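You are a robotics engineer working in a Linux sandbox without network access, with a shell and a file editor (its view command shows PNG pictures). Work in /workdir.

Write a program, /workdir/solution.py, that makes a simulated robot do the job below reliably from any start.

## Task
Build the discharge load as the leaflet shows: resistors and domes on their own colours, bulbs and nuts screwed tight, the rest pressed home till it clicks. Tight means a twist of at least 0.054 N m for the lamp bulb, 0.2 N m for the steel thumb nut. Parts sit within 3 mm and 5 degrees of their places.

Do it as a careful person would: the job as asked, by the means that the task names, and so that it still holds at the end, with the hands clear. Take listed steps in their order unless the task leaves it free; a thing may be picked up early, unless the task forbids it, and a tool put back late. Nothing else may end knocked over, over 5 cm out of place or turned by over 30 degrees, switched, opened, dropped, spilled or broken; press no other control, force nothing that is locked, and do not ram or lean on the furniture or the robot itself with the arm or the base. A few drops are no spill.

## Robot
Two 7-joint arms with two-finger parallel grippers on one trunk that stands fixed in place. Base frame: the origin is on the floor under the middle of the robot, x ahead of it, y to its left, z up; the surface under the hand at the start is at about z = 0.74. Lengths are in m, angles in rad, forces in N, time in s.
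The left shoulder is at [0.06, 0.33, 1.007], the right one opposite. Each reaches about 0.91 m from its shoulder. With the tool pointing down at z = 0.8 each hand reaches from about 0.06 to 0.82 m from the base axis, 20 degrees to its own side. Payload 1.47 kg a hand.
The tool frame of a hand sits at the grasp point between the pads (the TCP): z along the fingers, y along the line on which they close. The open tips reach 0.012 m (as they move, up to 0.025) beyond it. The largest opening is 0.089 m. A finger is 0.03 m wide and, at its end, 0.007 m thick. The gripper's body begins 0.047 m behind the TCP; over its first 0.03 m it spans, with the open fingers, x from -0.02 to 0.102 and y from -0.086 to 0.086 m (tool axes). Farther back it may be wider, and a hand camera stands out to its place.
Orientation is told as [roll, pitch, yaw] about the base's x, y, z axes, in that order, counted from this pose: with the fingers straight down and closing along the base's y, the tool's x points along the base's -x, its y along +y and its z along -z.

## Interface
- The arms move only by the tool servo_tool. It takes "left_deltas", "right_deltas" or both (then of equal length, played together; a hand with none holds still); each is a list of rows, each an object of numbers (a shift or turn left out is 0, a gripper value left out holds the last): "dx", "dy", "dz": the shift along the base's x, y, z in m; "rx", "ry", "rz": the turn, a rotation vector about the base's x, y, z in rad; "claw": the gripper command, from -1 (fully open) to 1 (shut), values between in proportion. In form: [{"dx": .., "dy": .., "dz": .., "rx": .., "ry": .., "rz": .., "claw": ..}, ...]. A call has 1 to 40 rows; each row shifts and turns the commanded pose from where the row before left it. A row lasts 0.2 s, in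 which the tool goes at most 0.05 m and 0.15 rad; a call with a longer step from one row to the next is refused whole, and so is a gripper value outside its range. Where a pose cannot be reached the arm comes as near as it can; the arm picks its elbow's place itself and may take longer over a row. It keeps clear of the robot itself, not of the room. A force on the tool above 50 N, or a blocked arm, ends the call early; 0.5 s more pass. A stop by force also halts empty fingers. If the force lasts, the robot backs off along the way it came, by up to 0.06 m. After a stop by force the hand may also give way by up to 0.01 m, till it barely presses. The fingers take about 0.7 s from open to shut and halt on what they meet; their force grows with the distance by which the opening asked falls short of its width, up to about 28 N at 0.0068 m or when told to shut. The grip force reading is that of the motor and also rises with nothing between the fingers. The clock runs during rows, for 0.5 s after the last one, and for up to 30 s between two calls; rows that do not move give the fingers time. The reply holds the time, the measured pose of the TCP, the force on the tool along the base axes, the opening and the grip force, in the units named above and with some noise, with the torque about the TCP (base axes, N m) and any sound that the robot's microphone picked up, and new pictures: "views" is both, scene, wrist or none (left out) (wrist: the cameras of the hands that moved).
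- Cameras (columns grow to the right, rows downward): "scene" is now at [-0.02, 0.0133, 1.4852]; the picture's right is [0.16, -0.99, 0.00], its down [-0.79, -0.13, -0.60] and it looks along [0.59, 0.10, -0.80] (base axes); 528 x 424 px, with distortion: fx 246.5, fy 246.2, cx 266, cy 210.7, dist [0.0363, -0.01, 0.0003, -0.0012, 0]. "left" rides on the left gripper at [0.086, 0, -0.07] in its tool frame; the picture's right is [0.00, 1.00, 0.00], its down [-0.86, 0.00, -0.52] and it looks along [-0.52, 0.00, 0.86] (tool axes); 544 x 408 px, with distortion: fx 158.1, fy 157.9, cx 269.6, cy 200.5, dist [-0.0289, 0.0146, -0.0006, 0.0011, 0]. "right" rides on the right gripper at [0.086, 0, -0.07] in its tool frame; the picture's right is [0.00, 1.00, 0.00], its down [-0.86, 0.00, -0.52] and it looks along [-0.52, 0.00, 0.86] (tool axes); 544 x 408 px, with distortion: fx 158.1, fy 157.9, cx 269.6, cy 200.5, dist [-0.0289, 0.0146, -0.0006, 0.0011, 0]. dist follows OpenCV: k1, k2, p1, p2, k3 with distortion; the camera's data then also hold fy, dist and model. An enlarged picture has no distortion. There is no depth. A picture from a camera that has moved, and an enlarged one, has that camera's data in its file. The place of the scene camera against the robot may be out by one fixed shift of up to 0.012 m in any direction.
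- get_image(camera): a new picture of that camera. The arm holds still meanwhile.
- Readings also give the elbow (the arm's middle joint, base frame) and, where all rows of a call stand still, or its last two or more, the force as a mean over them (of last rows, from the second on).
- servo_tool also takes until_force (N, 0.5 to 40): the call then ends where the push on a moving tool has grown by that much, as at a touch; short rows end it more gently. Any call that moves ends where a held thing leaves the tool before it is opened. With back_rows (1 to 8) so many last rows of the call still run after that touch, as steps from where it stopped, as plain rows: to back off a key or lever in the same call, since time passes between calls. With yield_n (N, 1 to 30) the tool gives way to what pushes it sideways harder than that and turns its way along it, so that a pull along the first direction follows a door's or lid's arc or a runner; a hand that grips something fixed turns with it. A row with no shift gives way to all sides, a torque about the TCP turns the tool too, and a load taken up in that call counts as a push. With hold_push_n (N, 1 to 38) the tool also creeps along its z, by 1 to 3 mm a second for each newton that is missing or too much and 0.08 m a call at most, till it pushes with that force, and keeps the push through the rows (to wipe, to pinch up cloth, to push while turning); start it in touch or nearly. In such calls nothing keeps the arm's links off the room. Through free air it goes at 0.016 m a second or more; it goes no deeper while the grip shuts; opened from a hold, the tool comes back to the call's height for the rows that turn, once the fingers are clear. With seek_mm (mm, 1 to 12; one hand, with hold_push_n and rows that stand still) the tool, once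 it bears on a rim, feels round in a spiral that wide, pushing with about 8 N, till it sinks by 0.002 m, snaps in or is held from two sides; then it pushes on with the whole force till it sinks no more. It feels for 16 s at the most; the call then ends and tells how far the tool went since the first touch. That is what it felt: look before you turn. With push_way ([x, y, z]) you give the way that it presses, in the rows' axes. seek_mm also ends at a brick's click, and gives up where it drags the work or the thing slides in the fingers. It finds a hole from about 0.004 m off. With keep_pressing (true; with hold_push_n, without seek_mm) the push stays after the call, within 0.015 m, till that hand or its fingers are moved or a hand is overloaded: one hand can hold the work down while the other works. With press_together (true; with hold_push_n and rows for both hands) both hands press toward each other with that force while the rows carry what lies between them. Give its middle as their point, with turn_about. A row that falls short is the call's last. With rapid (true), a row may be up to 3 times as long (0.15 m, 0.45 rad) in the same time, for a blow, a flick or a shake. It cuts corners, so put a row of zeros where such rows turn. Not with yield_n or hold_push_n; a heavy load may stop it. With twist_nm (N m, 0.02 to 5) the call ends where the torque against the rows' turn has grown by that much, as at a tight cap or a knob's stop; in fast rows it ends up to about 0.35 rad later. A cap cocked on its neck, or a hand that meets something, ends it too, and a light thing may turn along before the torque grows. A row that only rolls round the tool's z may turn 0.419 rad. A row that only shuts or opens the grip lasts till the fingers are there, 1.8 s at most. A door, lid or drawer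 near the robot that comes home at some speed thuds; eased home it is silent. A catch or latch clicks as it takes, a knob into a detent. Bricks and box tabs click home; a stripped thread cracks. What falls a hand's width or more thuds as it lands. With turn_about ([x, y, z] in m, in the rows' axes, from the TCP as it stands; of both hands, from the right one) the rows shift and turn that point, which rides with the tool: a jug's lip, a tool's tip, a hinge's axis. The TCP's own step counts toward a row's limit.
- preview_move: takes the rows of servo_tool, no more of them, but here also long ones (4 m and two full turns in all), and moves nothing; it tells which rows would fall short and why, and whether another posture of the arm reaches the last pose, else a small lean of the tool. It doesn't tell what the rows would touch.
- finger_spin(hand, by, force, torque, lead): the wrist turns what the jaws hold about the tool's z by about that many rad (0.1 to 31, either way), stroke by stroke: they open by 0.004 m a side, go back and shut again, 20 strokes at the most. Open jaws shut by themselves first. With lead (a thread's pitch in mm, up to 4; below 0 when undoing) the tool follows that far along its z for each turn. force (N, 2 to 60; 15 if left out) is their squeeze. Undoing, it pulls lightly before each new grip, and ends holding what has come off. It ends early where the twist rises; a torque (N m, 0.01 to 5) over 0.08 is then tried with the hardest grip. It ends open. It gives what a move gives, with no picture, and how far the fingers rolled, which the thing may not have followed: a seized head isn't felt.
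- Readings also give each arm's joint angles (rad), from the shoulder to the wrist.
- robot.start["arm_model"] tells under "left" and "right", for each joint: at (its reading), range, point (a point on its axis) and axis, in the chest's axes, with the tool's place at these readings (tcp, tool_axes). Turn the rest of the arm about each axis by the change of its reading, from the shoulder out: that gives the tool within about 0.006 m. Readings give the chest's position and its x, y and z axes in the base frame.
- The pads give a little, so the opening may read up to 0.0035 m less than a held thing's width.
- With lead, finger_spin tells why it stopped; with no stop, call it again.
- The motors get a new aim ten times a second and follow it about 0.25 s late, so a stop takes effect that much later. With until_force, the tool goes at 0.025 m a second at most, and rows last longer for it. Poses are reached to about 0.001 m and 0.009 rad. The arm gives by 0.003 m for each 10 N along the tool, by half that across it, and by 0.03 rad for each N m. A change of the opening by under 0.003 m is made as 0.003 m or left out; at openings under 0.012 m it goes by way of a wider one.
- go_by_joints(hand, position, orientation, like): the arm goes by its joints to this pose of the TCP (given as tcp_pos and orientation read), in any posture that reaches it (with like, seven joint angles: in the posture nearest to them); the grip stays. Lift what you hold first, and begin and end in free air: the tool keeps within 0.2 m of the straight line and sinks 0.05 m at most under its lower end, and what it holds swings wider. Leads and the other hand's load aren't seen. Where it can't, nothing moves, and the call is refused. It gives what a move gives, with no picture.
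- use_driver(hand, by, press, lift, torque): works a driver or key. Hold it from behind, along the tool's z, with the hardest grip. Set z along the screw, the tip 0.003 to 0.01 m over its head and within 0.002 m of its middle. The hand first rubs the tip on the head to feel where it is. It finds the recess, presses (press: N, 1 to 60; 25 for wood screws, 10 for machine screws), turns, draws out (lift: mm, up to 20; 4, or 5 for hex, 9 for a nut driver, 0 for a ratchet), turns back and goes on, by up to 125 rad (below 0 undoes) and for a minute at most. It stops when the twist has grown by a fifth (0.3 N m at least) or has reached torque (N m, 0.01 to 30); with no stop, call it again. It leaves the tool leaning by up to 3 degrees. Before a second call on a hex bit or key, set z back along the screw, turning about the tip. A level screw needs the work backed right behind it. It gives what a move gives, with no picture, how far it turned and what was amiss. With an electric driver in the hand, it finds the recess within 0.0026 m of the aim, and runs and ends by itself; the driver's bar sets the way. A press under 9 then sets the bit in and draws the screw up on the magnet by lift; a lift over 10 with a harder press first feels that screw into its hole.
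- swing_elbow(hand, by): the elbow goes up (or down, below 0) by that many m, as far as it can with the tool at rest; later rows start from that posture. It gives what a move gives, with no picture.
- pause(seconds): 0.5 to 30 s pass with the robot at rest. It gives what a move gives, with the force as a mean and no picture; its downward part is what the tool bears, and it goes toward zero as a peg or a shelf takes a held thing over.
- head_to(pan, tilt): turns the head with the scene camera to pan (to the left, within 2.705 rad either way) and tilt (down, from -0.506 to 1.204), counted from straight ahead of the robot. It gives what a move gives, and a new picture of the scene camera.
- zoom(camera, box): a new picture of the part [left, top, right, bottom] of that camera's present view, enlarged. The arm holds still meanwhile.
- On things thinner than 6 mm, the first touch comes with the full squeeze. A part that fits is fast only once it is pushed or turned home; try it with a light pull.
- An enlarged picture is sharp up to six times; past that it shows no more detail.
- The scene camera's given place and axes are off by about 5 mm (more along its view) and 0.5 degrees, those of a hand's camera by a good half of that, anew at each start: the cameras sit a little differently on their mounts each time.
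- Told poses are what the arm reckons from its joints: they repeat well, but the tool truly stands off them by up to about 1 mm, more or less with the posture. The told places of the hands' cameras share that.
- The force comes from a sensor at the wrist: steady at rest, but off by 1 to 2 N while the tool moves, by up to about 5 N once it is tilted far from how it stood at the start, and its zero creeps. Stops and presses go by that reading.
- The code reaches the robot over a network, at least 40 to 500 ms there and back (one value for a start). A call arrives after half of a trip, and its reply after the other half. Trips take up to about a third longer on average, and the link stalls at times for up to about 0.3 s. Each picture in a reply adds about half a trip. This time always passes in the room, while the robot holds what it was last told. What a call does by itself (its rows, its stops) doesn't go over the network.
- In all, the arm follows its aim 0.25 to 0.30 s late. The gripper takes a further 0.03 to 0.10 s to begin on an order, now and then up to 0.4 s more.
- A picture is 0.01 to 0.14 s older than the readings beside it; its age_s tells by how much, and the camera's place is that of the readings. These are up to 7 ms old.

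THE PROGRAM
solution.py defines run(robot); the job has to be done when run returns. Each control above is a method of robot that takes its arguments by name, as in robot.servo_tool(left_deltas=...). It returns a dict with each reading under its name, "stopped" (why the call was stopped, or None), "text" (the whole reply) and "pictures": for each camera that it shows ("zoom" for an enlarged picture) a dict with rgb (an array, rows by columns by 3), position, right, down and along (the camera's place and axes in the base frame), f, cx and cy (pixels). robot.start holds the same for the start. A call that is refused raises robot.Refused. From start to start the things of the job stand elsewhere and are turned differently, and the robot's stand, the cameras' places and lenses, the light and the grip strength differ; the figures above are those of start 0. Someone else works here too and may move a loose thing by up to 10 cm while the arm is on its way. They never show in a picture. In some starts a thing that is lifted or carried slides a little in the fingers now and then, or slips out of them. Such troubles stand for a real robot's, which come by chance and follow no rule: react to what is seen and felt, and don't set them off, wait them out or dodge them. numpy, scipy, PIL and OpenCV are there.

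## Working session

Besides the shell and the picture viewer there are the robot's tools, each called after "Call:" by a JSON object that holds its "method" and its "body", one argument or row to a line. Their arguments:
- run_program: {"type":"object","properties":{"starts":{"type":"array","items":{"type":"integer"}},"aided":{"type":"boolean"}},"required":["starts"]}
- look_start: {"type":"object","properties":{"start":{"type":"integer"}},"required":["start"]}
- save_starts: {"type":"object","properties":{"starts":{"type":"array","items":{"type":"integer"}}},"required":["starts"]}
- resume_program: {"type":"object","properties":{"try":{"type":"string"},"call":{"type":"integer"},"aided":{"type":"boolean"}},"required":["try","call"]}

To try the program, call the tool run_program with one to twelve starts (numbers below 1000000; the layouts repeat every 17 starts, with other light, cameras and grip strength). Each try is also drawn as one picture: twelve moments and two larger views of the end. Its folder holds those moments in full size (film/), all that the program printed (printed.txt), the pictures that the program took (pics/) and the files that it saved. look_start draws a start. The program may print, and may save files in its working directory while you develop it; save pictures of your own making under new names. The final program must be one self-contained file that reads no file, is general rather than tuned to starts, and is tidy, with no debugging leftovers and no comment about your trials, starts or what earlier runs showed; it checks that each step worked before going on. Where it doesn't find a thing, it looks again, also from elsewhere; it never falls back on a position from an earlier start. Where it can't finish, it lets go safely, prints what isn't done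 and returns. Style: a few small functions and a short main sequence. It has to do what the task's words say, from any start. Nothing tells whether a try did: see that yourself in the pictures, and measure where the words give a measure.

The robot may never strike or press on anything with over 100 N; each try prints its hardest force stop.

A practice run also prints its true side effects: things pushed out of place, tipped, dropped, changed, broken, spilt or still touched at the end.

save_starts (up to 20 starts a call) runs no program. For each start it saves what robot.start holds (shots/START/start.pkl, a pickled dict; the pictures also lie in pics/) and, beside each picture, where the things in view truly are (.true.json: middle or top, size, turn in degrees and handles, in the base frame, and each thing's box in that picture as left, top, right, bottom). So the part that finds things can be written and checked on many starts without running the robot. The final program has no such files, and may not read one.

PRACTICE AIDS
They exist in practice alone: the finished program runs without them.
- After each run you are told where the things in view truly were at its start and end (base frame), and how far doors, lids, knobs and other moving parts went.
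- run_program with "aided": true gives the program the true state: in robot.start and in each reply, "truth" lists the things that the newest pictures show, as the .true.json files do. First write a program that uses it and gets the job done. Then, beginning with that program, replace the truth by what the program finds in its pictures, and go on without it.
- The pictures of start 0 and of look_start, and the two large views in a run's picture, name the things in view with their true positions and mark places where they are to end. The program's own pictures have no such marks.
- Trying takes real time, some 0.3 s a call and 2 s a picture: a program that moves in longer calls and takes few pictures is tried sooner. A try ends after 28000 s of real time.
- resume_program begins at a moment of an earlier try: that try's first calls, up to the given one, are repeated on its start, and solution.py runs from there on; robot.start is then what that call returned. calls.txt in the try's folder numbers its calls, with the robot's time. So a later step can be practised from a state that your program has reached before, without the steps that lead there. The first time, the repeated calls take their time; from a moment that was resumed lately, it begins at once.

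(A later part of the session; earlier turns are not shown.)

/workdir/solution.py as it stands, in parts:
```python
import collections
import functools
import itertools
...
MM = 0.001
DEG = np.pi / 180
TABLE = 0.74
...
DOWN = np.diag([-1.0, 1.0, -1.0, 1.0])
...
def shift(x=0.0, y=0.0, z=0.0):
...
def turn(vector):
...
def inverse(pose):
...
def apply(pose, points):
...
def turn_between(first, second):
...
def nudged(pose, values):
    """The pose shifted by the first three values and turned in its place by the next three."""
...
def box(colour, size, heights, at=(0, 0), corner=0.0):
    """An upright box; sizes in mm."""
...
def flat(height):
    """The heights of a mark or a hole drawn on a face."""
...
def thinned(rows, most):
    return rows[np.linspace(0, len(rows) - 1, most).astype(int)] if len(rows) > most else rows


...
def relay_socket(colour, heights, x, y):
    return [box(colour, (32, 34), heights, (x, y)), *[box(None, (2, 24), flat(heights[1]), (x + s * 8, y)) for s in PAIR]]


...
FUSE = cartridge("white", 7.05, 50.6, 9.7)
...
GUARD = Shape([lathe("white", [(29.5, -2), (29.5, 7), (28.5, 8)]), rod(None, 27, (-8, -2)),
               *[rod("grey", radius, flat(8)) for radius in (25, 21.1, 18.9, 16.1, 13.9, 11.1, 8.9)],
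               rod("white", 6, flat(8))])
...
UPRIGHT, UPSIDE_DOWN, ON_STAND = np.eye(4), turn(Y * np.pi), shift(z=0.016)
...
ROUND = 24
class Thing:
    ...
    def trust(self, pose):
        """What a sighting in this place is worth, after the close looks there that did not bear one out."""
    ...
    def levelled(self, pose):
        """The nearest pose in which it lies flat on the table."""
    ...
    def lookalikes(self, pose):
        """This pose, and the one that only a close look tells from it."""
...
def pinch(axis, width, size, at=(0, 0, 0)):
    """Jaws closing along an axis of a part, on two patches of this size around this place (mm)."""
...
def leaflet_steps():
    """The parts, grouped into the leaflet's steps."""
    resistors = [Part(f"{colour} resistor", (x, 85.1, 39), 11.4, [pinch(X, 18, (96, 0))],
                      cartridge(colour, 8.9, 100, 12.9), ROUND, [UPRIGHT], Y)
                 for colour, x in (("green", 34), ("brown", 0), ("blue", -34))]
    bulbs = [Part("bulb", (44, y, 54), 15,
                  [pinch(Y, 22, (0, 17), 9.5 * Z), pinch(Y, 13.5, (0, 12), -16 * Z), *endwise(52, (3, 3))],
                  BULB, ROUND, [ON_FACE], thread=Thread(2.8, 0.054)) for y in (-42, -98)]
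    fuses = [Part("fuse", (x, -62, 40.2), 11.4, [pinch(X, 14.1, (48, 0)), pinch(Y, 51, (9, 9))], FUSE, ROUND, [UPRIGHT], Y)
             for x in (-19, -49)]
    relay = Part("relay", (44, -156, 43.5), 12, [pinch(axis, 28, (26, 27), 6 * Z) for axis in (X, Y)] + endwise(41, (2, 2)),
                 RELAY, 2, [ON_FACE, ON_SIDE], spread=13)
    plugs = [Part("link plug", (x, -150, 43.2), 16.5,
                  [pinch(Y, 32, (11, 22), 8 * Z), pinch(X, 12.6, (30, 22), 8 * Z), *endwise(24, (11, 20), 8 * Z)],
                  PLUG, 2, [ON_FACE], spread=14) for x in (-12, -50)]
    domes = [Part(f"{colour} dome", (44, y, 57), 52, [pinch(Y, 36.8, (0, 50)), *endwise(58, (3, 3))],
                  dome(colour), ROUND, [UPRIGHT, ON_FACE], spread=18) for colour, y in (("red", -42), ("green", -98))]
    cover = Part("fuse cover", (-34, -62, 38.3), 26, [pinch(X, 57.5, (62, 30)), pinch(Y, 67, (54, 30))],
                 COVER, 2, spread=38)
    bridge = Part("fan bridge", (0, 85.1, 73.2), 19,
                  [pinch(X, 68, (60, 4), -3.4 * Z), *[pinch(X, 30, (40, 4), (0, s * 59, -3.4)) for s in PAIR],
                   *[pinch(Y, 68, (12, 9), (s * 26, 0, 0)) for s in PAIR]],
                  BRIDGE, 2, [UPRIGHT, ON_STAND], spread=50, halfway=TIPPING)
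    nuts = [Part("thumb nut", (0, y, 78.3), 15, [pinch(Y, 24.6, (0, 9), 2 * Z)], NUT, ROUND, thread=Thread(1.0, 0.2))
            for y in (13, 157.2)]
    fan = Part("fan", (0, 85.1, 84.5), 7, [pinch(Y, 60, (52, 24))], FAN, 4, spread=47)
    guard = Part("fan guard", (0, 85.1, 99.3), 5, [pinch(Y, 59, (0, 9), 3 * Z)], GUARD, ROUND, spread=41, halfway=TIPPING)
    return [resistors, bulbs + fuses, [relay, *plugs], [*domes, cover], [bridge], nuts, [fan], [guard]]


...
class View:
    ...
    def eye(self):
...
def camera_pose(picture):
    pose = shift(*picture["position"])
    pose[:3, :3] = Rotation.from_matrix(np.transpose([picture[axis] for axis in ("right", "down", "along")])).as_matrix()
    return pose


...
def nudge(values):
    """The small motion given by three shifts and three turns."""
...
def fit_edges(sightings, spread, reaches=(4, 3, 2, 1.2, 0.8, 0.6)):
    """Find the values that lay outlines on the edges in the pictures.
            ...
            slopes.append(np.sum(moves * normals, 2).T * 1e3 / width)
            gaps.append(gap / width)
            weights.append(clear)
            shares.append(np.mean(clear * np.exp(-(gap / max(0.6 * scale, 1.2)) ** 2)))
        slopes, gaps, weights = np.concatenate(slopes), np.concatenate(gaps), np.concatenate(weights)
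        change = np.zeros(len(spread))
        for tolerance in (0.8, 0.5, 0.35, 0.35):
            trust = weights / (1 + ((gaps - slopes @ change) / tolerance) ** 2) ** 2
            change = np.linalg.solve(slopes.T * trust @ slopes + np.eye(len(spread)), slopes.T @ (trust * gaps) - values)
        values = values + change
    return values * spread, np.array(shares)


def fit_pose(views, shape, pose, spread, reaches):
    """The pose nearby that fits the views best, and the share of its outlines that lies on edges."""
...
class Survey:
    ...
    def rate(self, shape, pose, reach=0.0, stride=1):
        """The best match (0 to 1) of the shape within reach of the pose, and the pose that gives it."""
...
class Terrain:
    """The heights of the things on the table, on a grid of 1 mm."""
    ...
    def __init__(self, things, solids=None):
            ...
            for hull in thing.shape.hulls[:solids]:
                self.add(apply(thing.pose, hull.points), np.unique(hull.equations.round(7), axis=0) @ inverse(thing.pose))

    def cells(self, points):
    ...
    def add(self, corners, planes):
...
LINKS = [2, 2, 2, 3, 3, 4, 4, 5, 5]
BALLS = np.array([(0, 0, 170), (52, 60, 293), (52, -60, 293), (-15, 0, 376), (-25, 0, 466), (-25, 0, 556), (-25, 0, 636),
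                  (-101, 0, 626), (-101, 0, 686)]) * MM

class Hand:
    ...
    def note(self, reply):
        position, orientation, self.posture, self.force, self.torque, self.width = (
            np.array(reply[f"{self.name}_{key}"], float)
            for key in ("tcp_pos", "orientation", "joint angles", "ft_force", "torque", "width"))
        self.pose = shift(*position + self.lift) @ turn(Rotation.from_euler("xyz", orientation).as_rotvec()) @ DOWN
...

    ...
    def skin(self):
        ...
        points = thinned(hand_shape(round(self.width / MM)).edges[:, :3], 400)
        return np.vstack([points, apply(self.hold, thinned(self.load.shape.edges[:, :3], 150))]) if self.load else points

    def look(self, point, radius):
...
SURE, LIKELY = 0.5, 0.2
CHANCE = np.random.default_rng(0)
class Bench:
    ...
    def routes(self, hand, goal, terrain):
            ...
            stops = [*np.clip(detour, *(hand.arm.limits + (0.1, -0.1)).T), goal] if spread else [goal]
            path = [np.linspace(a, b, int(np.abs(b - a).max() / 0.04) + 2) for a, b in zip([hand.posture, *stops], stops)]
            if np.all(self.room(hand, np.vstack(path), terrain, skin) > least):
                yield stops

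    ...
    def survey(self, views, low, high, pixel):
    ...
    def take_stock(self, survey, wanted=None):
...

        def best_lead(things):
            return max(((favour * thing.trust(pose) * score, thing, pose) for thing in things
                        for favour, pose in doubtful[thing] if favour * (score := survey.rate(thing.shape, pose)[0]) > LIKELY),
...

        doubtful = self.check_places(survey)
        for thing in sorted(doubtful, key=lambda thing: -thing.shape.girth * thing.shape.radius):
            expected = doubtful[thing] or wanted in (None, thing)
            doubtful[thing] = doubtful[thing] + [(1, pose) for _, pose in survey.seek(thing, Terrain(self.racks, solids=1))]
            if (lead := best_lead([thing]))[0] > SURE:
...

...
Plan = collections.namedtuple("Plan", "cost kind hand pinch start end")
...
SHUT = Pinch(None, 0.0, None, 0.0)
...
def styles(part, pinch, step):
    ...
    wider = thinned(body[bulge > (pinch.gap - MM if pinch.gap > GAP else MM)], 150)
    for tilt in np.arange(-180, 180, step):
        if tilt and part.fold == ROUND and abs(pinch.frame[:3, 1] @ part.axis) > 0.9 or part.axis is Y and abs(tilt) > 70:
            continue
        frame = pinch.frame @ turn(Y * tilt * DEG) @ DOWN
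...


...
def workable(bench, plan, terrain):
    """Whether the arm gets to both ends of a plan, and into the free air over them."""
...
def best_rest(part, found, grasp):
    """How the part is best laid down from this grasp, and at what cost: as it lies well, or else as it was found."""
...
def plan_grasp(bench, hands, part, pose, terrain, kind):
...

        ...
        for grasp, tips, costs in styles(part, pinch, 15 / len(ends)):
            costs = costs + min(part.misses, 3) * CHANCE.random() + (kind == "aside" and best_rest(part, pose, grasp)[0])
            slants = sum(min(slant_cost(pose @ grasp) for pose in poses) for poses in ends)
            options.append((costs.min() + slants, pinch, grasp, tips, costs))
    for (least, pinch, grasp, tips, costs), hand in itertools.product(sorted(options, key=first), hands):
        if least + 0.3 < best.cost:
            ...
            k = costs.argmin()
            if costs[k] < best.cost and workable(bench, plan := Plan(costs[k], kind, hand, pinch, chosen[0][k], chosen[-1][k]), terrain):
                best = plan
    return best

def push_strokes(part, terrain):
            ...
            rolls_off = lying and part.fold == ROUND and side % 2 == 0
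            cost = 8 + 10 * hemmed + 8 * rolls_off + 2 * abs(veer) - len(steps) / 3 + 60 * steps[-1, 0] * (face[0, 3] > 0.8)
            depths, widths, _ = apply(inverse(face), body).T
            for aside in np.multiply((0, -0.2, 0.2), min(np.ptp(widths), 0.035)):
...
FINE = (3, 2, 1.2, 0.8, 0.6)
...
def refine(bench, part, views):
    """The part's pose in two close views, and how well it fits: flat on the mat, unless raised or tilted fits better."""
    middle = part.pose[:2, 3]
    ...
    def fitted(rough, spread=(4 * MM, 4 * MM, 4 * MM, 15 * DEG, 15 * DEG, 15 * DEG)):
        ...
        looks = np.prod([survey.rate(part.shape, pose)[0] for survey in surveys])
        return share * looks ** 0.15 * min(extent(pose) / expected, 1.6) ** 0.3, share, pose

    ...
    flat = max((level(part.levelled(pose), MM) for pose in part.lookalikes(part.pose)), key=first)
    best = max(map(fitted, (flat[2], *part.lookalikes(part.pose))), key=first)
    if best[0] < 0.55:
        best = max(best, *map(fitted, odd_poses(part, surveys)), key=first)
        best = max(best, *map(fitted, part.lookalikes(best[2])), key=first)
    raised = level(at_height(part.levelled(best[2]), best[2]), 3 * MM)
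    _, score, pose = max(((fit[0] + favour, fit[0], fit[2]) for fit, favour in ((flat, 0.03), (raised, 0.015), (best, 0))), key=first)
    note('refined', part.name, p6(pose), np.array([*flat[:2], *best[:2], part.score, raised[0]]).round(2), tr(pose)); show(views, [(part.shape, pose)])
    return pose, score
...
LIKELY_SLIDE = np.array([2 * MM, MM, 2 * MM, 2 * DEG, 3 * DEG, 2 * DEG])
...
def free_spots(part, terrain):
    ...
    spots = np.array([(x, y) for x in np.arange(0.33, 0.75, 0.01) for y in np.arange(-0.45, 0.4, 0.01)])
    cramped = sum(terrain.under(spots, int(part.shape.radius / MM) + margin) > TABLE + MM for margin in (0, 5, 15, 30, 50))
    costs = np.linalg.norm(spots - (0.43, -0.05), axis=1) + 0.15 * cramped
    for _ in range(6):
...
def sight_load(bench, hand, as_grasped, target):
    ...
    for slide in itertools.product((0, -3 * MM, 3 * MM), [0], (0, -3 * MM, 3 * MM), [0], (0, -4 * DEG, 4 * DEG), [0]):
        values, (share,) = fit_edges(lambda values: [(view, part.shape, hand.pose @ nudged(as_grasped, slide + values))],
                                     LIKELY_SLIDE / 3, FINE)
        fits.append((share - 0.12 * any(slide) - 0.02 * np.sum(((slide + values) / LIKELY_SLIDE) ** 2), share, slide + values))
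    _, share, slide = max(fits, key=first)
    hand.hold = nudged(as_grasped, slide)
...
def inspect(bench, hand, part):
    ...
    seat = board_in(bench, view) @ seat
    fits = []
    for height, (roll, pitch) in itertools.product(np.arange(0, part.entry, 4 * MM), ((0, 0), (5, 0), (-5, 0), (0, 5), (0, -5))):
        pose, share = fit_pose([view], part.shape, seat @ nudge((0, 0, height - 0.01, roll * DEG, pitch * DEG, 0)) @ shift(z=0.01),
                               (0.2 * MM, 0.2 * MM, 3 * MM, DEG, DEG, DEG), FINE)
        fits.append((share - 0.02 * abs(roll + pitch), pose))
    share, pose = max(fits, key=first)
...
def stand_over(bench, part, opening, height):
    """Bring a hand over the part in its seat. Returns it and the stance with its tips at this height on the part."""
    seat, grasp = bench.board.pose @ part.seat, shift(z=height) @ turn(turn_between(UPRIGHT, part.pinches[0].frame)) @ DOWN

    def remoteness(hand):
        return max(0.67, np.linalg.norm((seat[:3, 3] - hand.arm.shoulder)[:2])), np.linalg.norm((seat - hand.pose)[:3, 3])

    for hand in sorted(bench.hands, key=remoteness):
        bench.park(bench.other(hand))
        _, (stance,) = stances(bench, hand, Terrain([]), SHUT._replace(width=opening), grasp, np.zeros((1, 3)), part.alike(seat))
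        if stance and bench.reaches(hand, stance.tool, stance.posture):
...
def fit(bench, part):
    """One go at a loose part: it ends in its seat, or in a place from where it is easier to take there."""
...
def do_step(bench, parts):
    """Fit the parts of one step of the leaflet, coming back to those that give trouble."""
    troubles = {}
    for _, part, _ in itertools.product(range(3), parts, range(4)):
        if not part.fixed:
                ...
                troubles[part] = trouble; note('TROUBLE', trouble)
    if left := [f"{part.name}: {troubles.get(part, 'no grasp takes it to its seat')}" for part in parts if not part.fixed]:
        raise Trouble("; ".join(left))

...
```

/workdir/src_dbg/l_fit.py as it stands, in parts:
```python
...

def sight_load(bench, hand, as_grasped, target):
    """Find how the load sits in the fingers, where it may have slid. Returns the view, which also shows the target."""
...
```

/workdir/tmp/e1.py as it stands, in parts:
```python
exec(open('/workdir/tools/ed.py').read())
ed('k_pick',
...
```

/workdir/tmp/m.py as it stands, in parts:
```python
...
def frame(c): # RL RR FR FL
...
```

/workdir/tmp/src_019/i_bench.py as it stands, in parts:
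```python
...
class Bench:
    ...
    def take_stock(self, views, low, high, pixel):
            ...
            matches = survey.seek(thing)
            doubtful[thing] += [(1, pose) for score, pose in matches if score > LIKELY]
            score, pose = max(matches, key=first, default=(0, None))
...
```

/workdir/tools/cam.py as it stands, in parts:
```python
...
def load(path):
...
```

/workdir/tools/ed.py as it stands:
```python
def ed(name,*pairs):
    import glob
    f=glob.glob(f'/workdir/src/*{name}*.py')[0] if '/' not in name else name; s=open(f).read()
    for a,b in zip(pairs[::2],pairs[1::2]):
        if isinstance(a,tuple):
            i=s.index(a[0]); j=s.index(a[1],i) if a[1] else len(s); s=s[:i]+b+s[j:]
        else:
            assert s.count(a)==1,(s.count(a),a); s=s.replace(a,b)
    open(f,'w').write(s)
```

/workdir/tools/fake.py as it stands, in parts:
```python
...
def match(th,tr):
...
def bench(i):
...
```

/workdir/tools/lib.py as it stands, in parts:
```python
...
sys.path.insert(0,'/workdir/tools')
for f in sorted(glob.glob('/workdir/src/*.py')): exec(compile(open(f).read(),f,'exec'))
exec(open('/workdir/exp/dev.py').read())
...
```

```bash
cd /workdir && cat > tmp/clean.py <<'E'
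import re,glob
for f in sorted(glob.glob('/workdir/src/*.py')):
    out=[]
    for l in open(f).read().split('\n'):
        if re.match(r'\s*(note\(|save\(bench\))',l) or l=='    return r': continue
        l=re.sub(r'; (note\(|where\(|save\(|res=|seat = goal|hand\.hold = ).*','',l)
        l=re.sub(r'^(\s*)r = ',r'\1',l)
        out.append(l)
    open(f,'w').write('\n'.join(out))
exec(open('/workdir/tools/ed.py').read())
ed('a_geometry','import collections\n','''"""Builds the discharge load in the order of its leaflet.

The head camera finds the board and the parts by their colours and outlines. For each part a grasp is chosen that suits
both the place where it lies and its seat; where there is none, the part is first laid aside or pushed into the open.
The hand's camera checks the part on the mat, in the fingers and in its seat, where it is pressed home till it clicks or
screwed tight. A part that was moved or has slipped is looked for again.
"""
import collections
''')
ed('d_kit','''    return [box(colour, (32, 34), heights, (x, y)), *[box(None''','''    return [box(colour, (32, 34), heights, (x, y)),
            *[box(None''')
ed('d_things',
'''pinch(Y, 51, (9, 9))], FUSE, ROUND, [UPRIGHT], Y)
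             for x''','''pinch(Y, 51, (9, 9))],
                  FUSE, ROUND, [UPRIGHT], Y) for x''',
'''(44, -156, 43.5), 12, [pinch''','''(44, -156, 43.5), 12,
                 [pinch''',
'''3 * Z)], GUARD, ROUND''','''3 * Z)],
                 GUARD, ROUND''')
ed('e_view',
'''    pose = shift(*picture["position"])
    pose[:3, :3] = Rotation.from_matrix(np.transpose([picture[axis] for axis in ("right", "down", "along")])).as_matrix()
''','''    pose, axes = shift(*picture["position"]), [picture[axis] for axis in ("right", "down", "along")]
    pose[:3, :3] = Rotation.from_matrix(np.transpose(axes)).as_matrix()
''',
'''            change = np.linalg.solve(slopes.T * trust @ slopes + np.eye(len(spread)), slopes.T @ (trust * gaps) - values)
''','''            change = np.linalg.solve(slopes.T * trust @ slopes + np.eye(len(spread)),
                                     slopes.T @ (trust * gaps) - values)
''')
ed('g_terrain','''                self.add(apply(thing.pose, hull.points), np.unique(hull.equations.round(7), axis=0) @ inverse(thing.pose))
''','''                planes = np.unique(hull.equations.round(7), axis=0)
                self.add(apply(thing.pose, hull.points), planes @ inverse(thing.pose))
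''')
ed('h_hand',
'''(-25, 0, 556), (-25, 0, 636),
                  (-101''','''(-25, 0, 556),
                  (-25, 0, 636), (-101''',
'self.force, self.torque, self.width','self.force, self.width',
'"ft_force", "torque", "width"','"ft_force", "width"',
'''        return np.vstack([points, apply(self.hold, thinned(self.load.shape.edges[:, :3], 150))]) if self.load else points
''','''        if not self.load:
            return points
        return np.vstack([points, apply(self.hold, thinned(self.load.shape.edges[:, :3], 150))])
''')
ed('i_bench',
'''/ 0.04) + 2) for a, b in zip''','''/ 0.04) + 2)
                    for a, b in zip''',
('''            return max(((favour * thing.trust(pose) * score''','''        doubtful = self.check_places'''),
'''            rated = [(favour * survey.rate(thing.shape, pose)[0], thing, pose)
                     for thing in things for favour, pose in doubtful[thing]]
            return max(((score * thing.trust(pose), thing, pose) for score, thing, pose in rated if score > LIKELY),
                       key=first, default=(0,))

''',
'''            doubtful[thing] = doubtful[thing] + [(1, pose)''','''            doubtful[thing] += [(1, pose)''',
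'''expected = doubtful[thing] or wanted''','''expected = bool(doubtful[thing]) or wanted''')
ed('j_grasp',
'''    for tilt in np.arange(-180, 180, step):
        if tilt and part.fold == ROUND and abs(pinch.frame[:3, 1] @ part.axis) > 0.9 or part.axis is Y and abs(tilt) > 70:
''','''    by_round_ends = part.fold == ROUND and abs(pinch.frame[:3, 1] @ part.axis) > 0.9
    for tilt in np.arange(-180, 180, step):
        if tilt and by_round_ends or part.axis is Y and abs(tilt) > 70:
''',
'''            costs = costs + min(part.misses, 3) * CHANCE.random() + (kind == "aside" and best_rest(part, pose, grasp)[0])
''','''            costs = costs + min(part.misses, 3) * CHANCE.random()
            if kind == "aside":
                costs += best_rest(part, pose, grasp)[0]
''',
'''            if costs[k] < best.cost and workable(bench, plan := Plan(costs[k], kind, hand, pinch, chosen[0][k], chosen[-1][k]), terrain):
''','''            plan = Plan(costs[k], kind, hand, pinch, chosen[0][k], chosen[-1][k])
            if plan.cost < best.cost and workable(bench, plan, terrain):
''',
'''            cost = 8 + 10 * hemmed + 8 * rolls_off + 2 * abs(veer) - len(steps) / 3 + 60 * steps[-1, 0] * (face[0, 3] > 0.8)
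''','''            outward = steps[-1, 0] * (face[0, 3] > 0.8)
            cost = 8 + 10 * hemmed + 8 * rolls_off + 2 * abs(veer) - len(steps) / 3 + 60 * outward
''')
ed('k_pick',
'''"""The part's pose in two close views, and how well it fits: flat on the mat, unless raised or tilted fits better."""''',
'''"""The part's pose in two close views and how well it fits: flat on the mat, unless raised or tilted is better."""''',
"** 0.3, share, pose","** 0.3, pose",
"(flat[2], *part","(flat[1], *part","part.lookalikes(best[2])","part.lookalikes(best[1])",
"part.levelled(best[2]), best[2])","part.levelled(best[1]), best[1])",
'''    _, score, pose = max(((fit[0] + favour, fit[0], fit[2]) for fit, favour in ((flat, 0.03), (raised, 0.015), (best, 0))), key=first)
''','''    _, (score, pose) = max((flat[0] + 0.03, flat), (raised[0] + 0.015, raised), (best[0], best), key=first)
''')
ed('l_fit',
'''> TABLE + MM for margin in (0, 5, 15, 30, 50))''','''> TABLE + MM
                  for margin in (0, 5, 15, 30, 50))''',
('''        values, (share,) = fit_edges(lambda''','''    _, share, slide = max'''),
'''        values, (share,) = fit_edges(lambda more: [(view, part.shape, hand.pose @ nudged(as_grasped, slide + more))],
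                                     LIKELY_SLIDE / 3, FINE)
        doubt = 0.12 * any(slide) + 0.02 * np.sum(((slide + values) / LIKELY_SLIDE) ** 2)
        fits.append((share - doubt, share, slide + values))
''',
('''    fits = []
    for height, (roll''','''        fits.append((share - 0.02 * abs'''),
'''    fits, leans = [], ((0, 0), (5, 0), (-5, 0), (0, 5), (0, -5))
    for height, (roll, pitch) in itertools.product(np.arange(0, part.entry, 4 * MM), leans):
        rough = seat @ nudge((0, 0, height - 0.01, roll * DEG, pitch * DEG, 0)) @ shift(z=0.01)
        pose, share = fit_pose([view], part.shape, rough, (0.2 * MM, 0.2 * MM, 3 * MM, DEG, DEG, DEG), FINE)
''',
'''    seat, grasp = bench.board.pose @ part.seat, shift(z=height) @ turn(turn_between(UPRIGHT, part.pinches[0].frame)) @ DOWN
''','''    seat, fingers = bench.board.pose @ part.seat, SHUT._replace(width=opening)
    grasp = shift(z=height) @ turn(turn_between(UPRIGHT, part.pinches[0].frame)) @ DOWN
''',
'''        return max(0.67, np.linalg.norm((seat[:3, 3] - hand.arm.shoulder)[:2])), np.linalg.norm((seat - hand.pose)[:3, 3])
''','''        reach = np.linalg.norm((seat[:3, 3] - hand.arm.shoulder)[:2])
        return max(reach, 0.67), np.linalg.norm((seat - hand.pose)[:3, 3])
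''',
"Terrain([]), SHUT._replace(width=opening), grasp","Terrain([]), fingers, grasp")
ed('m_job',
'''    if left := [f"{part.name}: {troubles.get(part, 'no grasp takes it to its seat')}" for part in parts if not part.fixed]:
''','''    if left := [f"{part.name}: {troubles[part]}" for part in parts if not part.fixed]:
''',
"    troubles = {}\n",'''    troubles = dict.fromkeys(parts, "no grasp takes it to its seat")\n''')
E
python tmp/clean.py && cat src/*.py > solution.py && python -c "import solution" && awk 'length>120{print FILENAME": "FNR": "length}' src/*.py; python -m pyflakes solution.py 2>&1 | head; grep -n "[^.]note(\|show(\|desc(\|p6(\|[^.]where(\|save(\|[^a-z]tr(\|open(" solution.py; wc solution.py; python - <<'E'
import ast,collections,builtins
t=ast.parse(open('/workdir/solution.py').read())
loads=collections.Counter(n.id for n in ast.walk(t) if isinstance(n,ast.Name) and isinstance(n.ctx,ast.Load))
attrs=collections.Counter(n.attr for n in ast.walk(t) if isinstance(n,ast.Attribute) and isinstance(n.ctx,ast.Load))
stores={n.id for n in ast.walk(t) if isinstance(n,ast.Name) and isinstance(n.ctx,ast.Store)}|{n.name for n in ast.walk(t) if isinstance(n,(ast.FunctionDef,ast.ClassDef))}|{n.arg for n in ast.walk(t) if isinstance(n,ast.arg)}
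print('unused',[s for s in stores if not loads[s] and not attrs[s]])
print('unused attrs',{n.attr for n in ast.walk(t) if isinstance(n,ast.Attribute) and isinstance(n.ctx,ast.Store) and not attrs[n.attr]})
print('undefined',[l for l in loads if l not in stores and not hasattr(builtins,l)])
for f in ast.walk(t):
    if isinstance(f,ast.FunctionDef):
        L={n.id for n in ast.walk(f) if isinstance(n,ast.Name) and isinstance(n.ctx,ast.Load)}
        S={n.id for n in ast.walk(f) if isinstance(n,ast.Name) and isinstance(n.ctx,ast.Store)}|{a.arg for a in f.args.args}
        if S-L-{'_','self'}: print(f.name,S-L-{'_','self'})
E
```

```text
python3.13: No module named pyflakes
886:    def note(self, reply):
 1874 12264 96400 solution.py
unused ['_', 'run']
unused attrs set()
undefined ['functools', 'np', 'collections', 'itertools', 'cv2', 'ConvexHull', 'least_squares', 'Rotation', 'trouble']
sight_load {'bench'}
```

```bash
cd /workdir && sed -i 's/sight_load(bench, hand,/sight_load(hand,/' src/l_fit.py && cat src/*.py > solution.py && python -c "import solution" && grep -n "sight_load" solution.py | cut -c1-140 && cp solution.py final_v1.py
```

```text
1612:def sight_load(hand, as_grasped, target):
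1641:        goal = board_in(bench, sight_load(hand, as_grasped, stance.part)) @ stance.part @ inverse(hand.hold)
```

Call:
{"method": "run_program", "body": {
  "starts": [107,108,109,110,111,112,113,114,115,116,117,118]
}}

```text
start 107: the program crashed; ended at 139 s after 93 calls; force stops 0; side effects: none; picture: runs/038_start107/film.png
truly, at the start (base frame, m): fan bridge middle [0.691, 0.414, 0.761], turned -88.0 degrees; green power resistor middle [0.471, 0.103, 0.749], turned 177.0 degrees; brown power resistor middle [0.421, 0.322, 0.749], turned -43.0 degrees; blue power resistor middle [0.435, 0.507, 0.749], turned -179.0 degrees; cooling fan middle [0.557, 0.61, 0.752], turned 106.0 degrees; fan guard middle [0.781, 0.47, 0.748], turned 79.0 degrees; cartridge fuse middle [0.709, -0.093, 0.749], turned 126.0 degrees; lamp bulb middle [0.698, -0.297, 0.751], turned -91.0 degrees; red lamp dome middle [0.845, -0.187, 0.758], turned -144.0 degrees; link plug middle [0.502, -0.391, 0.746], turned 87.0 degrees; steel thumb nut middle [0.769, -0.349, 0.746], turned -50.0 degrees; cartridge fuse middle [0.473, -0.281, 0.747], turned 121.0 degrees; lamp bulb middle [0.785, -0.278, 0.751], turned -131.0 degrees; green lamp dome middle [0.609, -0.396, 0.758], turned -95.0 degrees; link plug middle [0.605, -0.12, 0.75], turned -40.0 degrees; steel thumb nut middle [0.695, 0.01, 0.746], turned -156.0 degrees
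truly, at the end (base frame, m): fan bridge middle [0.691, 0.414, 0.761], turned -88.0 degrees; green power resistor middle [0.393, -0.054, 0.749], turned 120.0 degrees; brown power resistor middle [0.421, 0.322, 0.749], turned -43.0 degrees; blue power resistor middle [0.435, 0.507, 0.749], turned -179.0 degrees; cooling fan middle [0.557, 0.61, 0.752], turned 106.0 degrees; fan guard middle [0.781, 0.47, 0.748], turned 79.0 degrees; cartridge fuse middle [0.709, -0.093, 0.749], turned 126.0 degrees; lamp bulb middle [0.698, -0.297, 0.751], turned -91.0 degrees; red lamp dome middle [0.845, -0.187, 0.758], turned -144.0 degrees; link plug middle [0.502, -0.391, 0.746], turned 87.0 degrees; steel thumb nut middle [0.769, -0.349, 0.746], turned -50.0 degrees; cartridge fuse middle [0.473, -0.281, 0.747], turned 121.0 degrees; lamp bulb middle [0.785, -0.278, 0.751], turned -131.0 degrees; green lamp dome middle [0.609, -0.396, 0.758], turned -95.0 degrees; link plug middle [0.605, -0.12, 0.75], turned -40.0 degrees; steel thumb nut middle [0.695, 0.01, 0.746], turned -156.0 degrees
Traceback (most recent call last):
  File "solution.py", line 1870, in run
    do_step(bench, parts)
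    ~~~~~~~^^^^^^^^^^^^^^
  File "solution.py", line 1845, in do_step
    fit(bench, part)
    ~~~^^^^^^^^^^^^^
  File "solution.py", line 1777, in fit
    insert(bench, plan.hand, plan.end)
    ~~~~~~^^^^^^^^^^^^^^^^^^^^^^^^^^^^
  File "solution.py", line 1680, in insert
    press(hand, (hand.pose - goal)[2, 3], 20)
    ~~~~~^^^^^^^^^^^^^^^^^^^^^^^^^^^^^^^^^^^^
  File "solution.py", line 1654, in press
    if not r["stopped"]:
           ^
NameError: name 'r' is not defined

start 108: the program crashed; ended at 153 s after 93 calls; force stops 0; side effects: none; picture: runs/038_start108/film.png
truly, at the start (base frame, m): fan bridge middle [0.78, 0.227, 0.761], turned -79.0 degrees; green power resistor middle [0.468, 0.139, 0.749], turned 58.0 degrees; brown power resistor middle [0.426, 0.371, 0.749], turned 130.0 degrees; blue power resistor middle [0.446, 0.293, 0.749], turned 180.0 degrees; cooling fan middle [0.478, 0.508, 0.752], turned -56.0 degrees; fan guard middle [0.556, 0.388, 0.748], turned 7.0 degrees; cartridge fuse middle [0.488, -0.42, 0.747], turned 119.0 degrees; lamp bulb middle [0.518, -0.499, 0.751], turned -15.0 degrees; red lamp dome middle [0.771, -0.443, 0.758], turned 0.0 degrees; link plug middle [0.659, -0.54, 0.746], turned 80.0 degrees; steel thumb nut middle [0.708, -0.051, 0.746], turned 171.0 degrees; cartridge fuse middle [0.698, -0.307, 0.747], turned 107.0 degrees; lamp bulb middle [0.526, -0.336, 0.759], turned -4.0 degrees; green lamp dome middle [0.688, -0.444, 0.758], turned -90.0 degrees; link plug middle [0.881, -0.4, 0.746], turned -22.0 degrees; steel thumb nut middle [0.742, -0.375, 0.746], turned -9.0 degrees
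truly, at the end (base frame, m): fan bridge middle [0.78, 0.227, 0.761], turned -79.0 degrees; green power resistor middle [0.418, 0.019, 0.749], turned -60.0 degrees; brown power resistor middle [0.426, 0.371, 0.749], turned 130.0 degrees; blue power resistor middle [0.446, 0.293, 0.749], turned 180.0 degrees; cooling fan middle [0.478, 0.508, 0.752], turned -56.0 degrees; fan guard middle [0.556, 0.388, 0.748], turned 7.0 degrees; cartridge fuse middle [0.488, -0.42, 0.747], turned 119.0 degrees; lamp bulb middle [0.518, -0.499, 0.751], turned -15.0 degrees; red lamp dome middle [0.771, -0.443, 0.758], turned 0.0 degrees; link plug middle [0.659, -0.54, 0.746], turned 80.0 degrees; steel thumb nut middle [0.708, -0.051, 0.746], turned 171.0 degrees; cartridge fuse middle [0.698, -0.307, 0.747], turned 107.0 degrees; lamp bulb middle [0.526, -0.336, 0.759], turned -4.0 degrees; green lamp dome middle [0.688, -0.444, 0.758], turned -90.0 degrees; link plug middle [0.881, -0.4, 0.746], turned -22.0 degrees; steel thumb nut middle [0.742, -0.375, 0.746], turned -9.0 degrees
Traceback (most recent call last):
  File "solution.py", line 1870, in run
    do_step(bench, parts)
    ~~~~~~~^^^^^^^^^^^^^^
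  File "solution.py", line 1845, in do_step
    fit(bench, part)
    ~~~^^^^^^^^^^^^^
  File "solution.py", line 1777, in fit
    insert(bench, plan.hand, plan.end)
    ~~~~~~^^^^^^^^^^^^^^^^^^^^^^^^^^^^
  File "solution.py", line 1680, in insert
    press(hand, (hand.pose - goal)[2, 3], 20)
    ~~~~~^^^^^^^^^^^^^^^^^^^^^^^^^^^^^^^^^^^^
  File "solution.py", line 1654, in press
    if not r["stopped"]:
           ^
NameError: name 'r' is not defined

start 109: the simulator could not run this start; take another

start 110: the simulator could not run this start; take another

start 111: the program crashed; ended at 137 s after 93 calls; force stops 0; side effects: none; picture: runs/038_start111/film.png
truly, at the start (base frame, m): fan bridge middle [0.708, 0.345, 0.761], turned -98.0 degrees; green power resistor middle [0.432, 0.266, 0.749], turned -45.0 degrees; brown power resistor middle [0.453, 0.138, 0.749], turned -39.0 degrees; blue power resistor middle [0.451, 0.415, 0.749], turned -116.0 degrees; cooling fan middle [0.565, 0.447, 0.752], turned -81.0 degrees; fan guard middle [0.661, 0.529, 0.748], turned -145.0 degrees; cartridge fuse middle [0.813, -0.254, 0.747], turned 89.0 degrees; lamp bulb middle [0.523, -0.175, 0.754], turned 141.0 degrees; red lamp dome middle [0.539, -0.451, 0.758], turned 147.0 degrees; link plug middle [0.803, -0.155, 0.746], turned 165.0 degrees; steel thumb nut middle [0.69, -0.351, 0.746], turned -37.0 degrees; cartridge fuse middle [0.423, -0.281, 0.747], turned 14.0 degrees; lamp bulb middle [0.8, -0.412, 0.751], turned -134.0 degrees; green lamp dome middle [0.422, -0.077, 0.758], turned 50.0 degrees; link plug middle [0.408, -0.208, 0.746], turned 16.0 degrees; steel thumb nut middle [0.856, -0.376, 0.746], turned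 -175.0 degrees
truly, at the end (base frame, m): fan bridge middle [0.708, 0.345, 0.761], turned -98.0 degrees; green power resistor middle [0.453, 0.032, 0.749], turned -30.0 degrees; brown power resistor middle [0.453, 0.138, 0.749], turned -39.0 degrees; blue power resistor middle [0.451, 0.415, 0.749], turned -116.0 degrees; cooling fan middle [0.565, 0.447, 0.752], turned -81.0 degrees; fan guard middle [0.661, 0.529, 0.748], turned -145.0 degrees; cartridge fuse middle [0.813, -0.254, 0.747], turned 89.0 degrees; lamp bulb middle [0.523, -0.175, 0.754], turned 141.0 degrees; red lamp dome middle [0.539, -0.451, 0.758], turned 147.0 degrees; link plug middle [0.803, -0.155, 0.746], turned 165.0 degrees; steel thumb nut middle [0.69, -0.351, 0.746], turned -37.0 degrees; cartridge fuse middle [0.423, -0.281, 0.747], turned 14.0 degrees; lamp bulb middle [0.8, -0.412, 0.751], turned -134.0 degrees; green lamp dome middle [0.422, -0.077, 0.758], turned 50.0 degrees; link plug middle [0.408, -0.208, 0.746], turned 16.0 degrees; steel thumb nut middle [0.856, -0.376, 0.746], turned -175.0 degrees
Traceback (most recent call last):
  File "solution.py", line 1870, in run
    do_step(bench, parts)
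    ~~~~~~~^^^^^^^^^^^^^^
  File "solution.py", line 1845, in do_step
    fit(bench, part)
    ~~~^^^^^^^^^^^^^
  File "solution.py", line 1777, in fit
    insert(bench, plan.hand, plan.end)
    ~~~~~~^^^^^^^^^^^^^^^^^^^^^^^^^^^^
  File "solution.py", line 1680, in insert
    press(hand, (hand.pose - goal)[2, 3], 20)
    ~~~~~^^^^^^^^^^^^^^^^^^^^^^^^^^^^^^^^^^^^
  File "solution.py", line 1654, in press
    if not r["stopped"]:
           ^
NameError: name 'r' is not defined

start 112: the simulator could not run this start; take another

start 113: the program crashed; ended at 137 s after 93 calls; force stops 0; side effects: none; picture: runs/038_start113/film.png
truly, at the start (base frame, m): fan bridge middle [0.689, 0.409, 0.761], turned -98.0 degrees; green power resistor middle [0.465, 0.213, 0.749], turned 5.0 degrees; brown power resistor middle [0.436, 0.515, 0.749], turned 171.0 degrees; blue power resistor middle [0.596, 0.583, 0.749], turned -18.0 degrees; cooling fan middle [0.584, 0.485, 0.752], turned -71.0 degrees; fan guard middle [0.343, 0.408, 0.748], turned -43.0 degrees; cartridge fuse middle [0.455, 0.055, 0.747], turned -121.0 degrees; lamp bulb middle [0.488, -0.344, 0.751], turned -134.0 degrees; red lamp dome middle [0.89, -0.162, 0.758], turned 2.0 degrees; link plug middle [0.389, -0.206, 0.746], turned 156.0 degrees; steel thumb nut middle [0.703, -0.293, 0.746], turned 85.0 degrees; cartridge fuse middle [0.447, -0.123, 0.747], turned -138.0 degrees; lamp bulb middle [0.651, -0.44, 0.751], turned 133.0 degrees; green lamp dome middle [0.532, -0.408, 0.758], turned -14.0 degrees; link plug middle [0.738, -0.391, 0.746], turned 176.0 degrees; steel thumb nut middle [0.877, -0.273, 0.746], turned -165.0 degrees
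truly, at the end (base frame, m): fan bridge middle [0.689, 0.409, 0.761], turned -98.0 degrees; green power resistor middle [0.338, -0.092, 0.749], turned -60.0 degrees; brown power resistor middle [0.436, 0.515, 0.749], turned 171.0 degrees; blue power resistor middle [0.596, 0.583, 0.749], turned -18.0 degrees; cooling fan middle [0.584, 0.485, 0.752], turned -71.0 degrees; fan guard middle [0.343, 0.408, 0.748], turned -43.0 degrees; cartridge fuse middle [0.455, 0.055, 0.747], turned -121.0 degrees; lamp bulb middle [0.488, -0.344, 0.751], turned -134.0 degrees; red lamp dome middle [0.89, -0.162, 0.758], turned 2.0 degrees; link plug middle [0.389, -0.206, 0.746], turned 156.0 degrees; steel thumb nut middle [0.703, -0.293, 0.746], turned 85.0 degrees; cartridge fuse middle [0.447, -0.123, 0.747], turned -138.0 degrees; lamp bulb middle [0.651, -0.44, 0.751], turned 133.0 degrees; green lamp dome middle [0.532, -0.408, 0.758], turned -14.0 degrees; link plug middle [0.738, -0.391, 0.746], turned 176.0 degrees; steel thumb nut middle [0.877, -0.273, 0.746], turned -165.0 degrees
Traceback (most recent call last):
  File "solution.py", line 1870, in run
    do_step(bench, parts)
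    ~~~~~~~^^^^^^^^^^^^^^
  File "solution.py", line 1845, in do_step
    fit(bench, part)
    ~~~^^^^^^^^^^^^^
  File "solution.py", line 1777, in fit
    insert(bench, plan.hand, plan.end)
    ~~~~~~^^^^^^^^^^^^^^^^^^^^^^^^^^^^
  File "solution.py", line 1680, in insert
    press(hand, (hand.pose - goal)[2, 3], 20)
    ~~~~~^^^^^^^^^^^^^^^^^^^^^^^^^^^^^^^^^^^^
  File "solution.py", line 1654, in press
    if not r["stopped"]:
           ^
NameError: name 'r' is not defined

start 114: the simulator could not run this start; take another

start 115: the program crashed; ended at 166 s after 92 calls; force stops 0; side effects: none; picture: runs/038_start115/film.png
truly, at the start (base frame, m): fan bridge middle [0.695, 0.32, 0.761], turned -81.0 degrees; green power resistor middle [0.633, 0.508, 0.749], turned -54.0 degrees; brown power resistor middle [0.458, 0.413, 0.749], turned -103.0 degrees; blue power resistor middle [0.423, 0.125, 0.749], turned -47.0 degrees; cooling fan middle [0.546, 0.485, 0.752], turned 88.0 degrees; fan guard middle [0.4, 0.24, 0.748], turned 79.0 degrees; cartridge fuse middle [0.49, -0.399, 0.747], turned 109.0 degrees; lamp bulb middle [0.668, -0.231, 0.751], turned -75.0 degrees; red lamp dome middle [0.75, -0.276, 0.758], turned 149.0 degrees; link plug middle [0.556, -0.478, 0.746], turned 18.0 degrees; steel thumb nut middle [0.442, -0.089, 0.746], turned -22.0 degrees; cartridge fuse middle [0.736, -0.006, 0.747], turned -75.0 degrees; lamp bulb middle [0.382, -0.275, 0.751], turned 14.0 degrees; green lamp dome middle [0.754, -0.463, 0.758], turned 90.0 degrees; link plug middle [0.764, -0.346, 0.746], turned 58.0 degrees; steel thumb nut middle [0.826, -0.21, 0.746], turned 152.0 degrees
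truly, at the end (base frame, m): fan bridge middle [0.695, 0.32, 0.761], turned -81.0 degrees; green power resistor middle [0.433, -0.009, 0.749], turned -60.0 degrees; brown power resistor middle [0.458, 0.413, 0.749], turned -103.0 degrees; blue power resistor middle [0.423, 0.125, 0.749], turned -47.0 degrees; cooling fan middle [0.546, 0.485, 0.752], turned 88.0 degrees; fan guard middle [0.4, 0.24, 0.748], turned 79.0 degrees; cartridge fuse middle [0.49, -0.399, 0.747], turned 109.0 degrees; lamp bulb middle [0.668, -0.231, 0.751], turned -75.0 degrees; red lamp dome middle [0.75, -0.276, 0.758], turned 149.0 degrees; link plug middle [0.556, -0.478, 0.746], turned 18.0 degrees; steel thumb nut middle [0.442, -0.089, 0.746], turned -22.0 degrees; cartridge fuse middle [0.736, -0.006, 0.747], turned -75.0 degrees; lamp bulb middle [0.382, -0.275, 0.751], turned 14.0 degrees; green lamp dome middle [0.754, -0.463, 0.758], turned 90.0 degrees; link plug middle [0.764, -0.346, 0.746], turned 58.0 degrees; steel thumb nut middle [0.826, -0.21, 0.746], turned 152.0 degrees
Traceback (most recent call last):
  File "solution.py", line 1870, in run
    do_step(bench, parts)
    ~~~~~~~^^^^^^^^^^^^^^
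  File "solution.py", line 1845, in do_step
    fit(bench, part)
    ~~~^^^^^^^^^^^^^
  File "solution.py", line 1777, in fit
    insert(bench, plan.hand, plan.end)
    ~~~~~~^^^^^^^^^^^^^^^^^^^^^^^^^^^^
  File "solution.py", line 1680, in insert
    press(hand, (hand.pose - goal)[2, 3], 20)
    ~~~~~^^^^^^^^^^^^^^^^^^^^^^^^^^^^^^^^^^^^
  File "solution.py", line 1654, in press
    if not r["stopped"]:
           ^
NameError: name 'r' is not defined

start 116: the simulator could not run this start; take another

start 117: the simulator could not run this start; take another

start 118: the program crashed; ended at 139 s after 92 calls; force stops 0; side effects: none; picture: runs/038_start118/film.png
truly, at the start (base frame, m): fan bridge middle [0.72, 0.429, 0.761], turned -81.0 degrees; green power resistor middle [0.391, 0.459, 0.749], turned -61.0 degrees; brown power resistor middle [0.517, 0.277, 0.749], turned -24.0 degrees; blue power resistor middle [0.689, 0.581, 0.749], turned 166.0 degrees; cooling fan middle [0.522, 0.637, 0.752], turned -172.0 degrees; fan guard middle [0.903, 0.343, 0.748], turned 138.0 degrees; cartridge fuse middle [0.518, 0.148, 0.747], turned 179.0 degrees; lamp bulb middle [0.431, 0.015, 0.751], turned -84.0 degrees; red lamp dome middle [0.46, -0.371, 0.758], turned -11.0 degrees; link plug middle [0.689, -0.173, 0.754], turned 101.0 degrees; steel thumb nut middle [0.842, -0.322, 0.746], turned 35.0 degrees; cartridge fuse middle [0.827, -0.232, 0.747], turned -25.0 degrees; lamp bulb middle [0.6, -0.361, 0.751], turned 111.0 degrees; green lamp dome middle [0.779, -0.358, 0.758], turned -65.0 degrees; link plug middle [0.753, -0.19, 0.746], turned 41.0 degrees; steel thumb nut middle [0.468, -0.259, 0.746], turned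 -50.0 degrees
truly, at the end (base frame, m): fan bridge middle [0.72, 0.429, 0.761], turned -81.0 degrees; green power resistor middle [0.373, -0.12, 0.749], turned -60.0 degrees; brown power resistor middle [0.517, 0.277, 0.749], turned -24.0 degrees; blue power resistor middle [0.689, 0.581, 0.749], turned 166.0 degrees; cooling fan middle [0.522, 0.637, 0.752], turned -172.0 degrees; fan guard middle [0.903, 0.343, 0.748], turned 138.0 degrees; cartridge fuse middle [0.518, 0.148, 0.747], turned 179.0 degrees; lamp bulb middle [0.431, 0.015, 0.751], turned -84.0 degrees; red lamp dome middle [0.46, -0.371, 0.758], turned -11.0 degrees; link plug middle [0.689, -0.173, 0.754], turned 101.0 degrees; steel thumb nut middle [0.842, -0.322, 0.746], turned 35.0 degrees; cartridge fuse middle [0.827, -0.232, 0.747], turned -25.0 degrees; lamp bulb middle [0.6, -0.361, 0.751], turned 111.0 degrees; green lamp dome middle [0.779, -0.358, 0.758], turned -65.0 degrees; link plug middle [0.753, -0.19, 0.746], turned 41.0 degrees; steel thumb nut middle [0.468, -0.259, 0.746], turned -50.0 degrees
Traceback (most recent call last):
  File "solution.py", line 1870, in run
    do_step(bench, parts)
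    ~~~~~~~^^^^^^^^^^^^^^
  File "solution.py", line 1845, in do_step
    fit(bench, part)
    ~~~^^^^^^^^^^^^^
  File "solution.py", line 1777, in fit
    insert(bench, plan.hand, plan.end)
    ~~~~~~^^^^^^^^^^^^^^^^^^^^^^^^^^^^
  File "solution.py", line 1680, in insert
    press(hand, (hand.pose - goal)[2, 3], 20)
    ~~~~~^^^^^^^^^^^^^^^^^^^^^^^^^^^^^^^^^^^^
  File "solution.py", line 1654, in press
    if not r["stopped"]:
           ^
NameError: name 'r' is not defined
```

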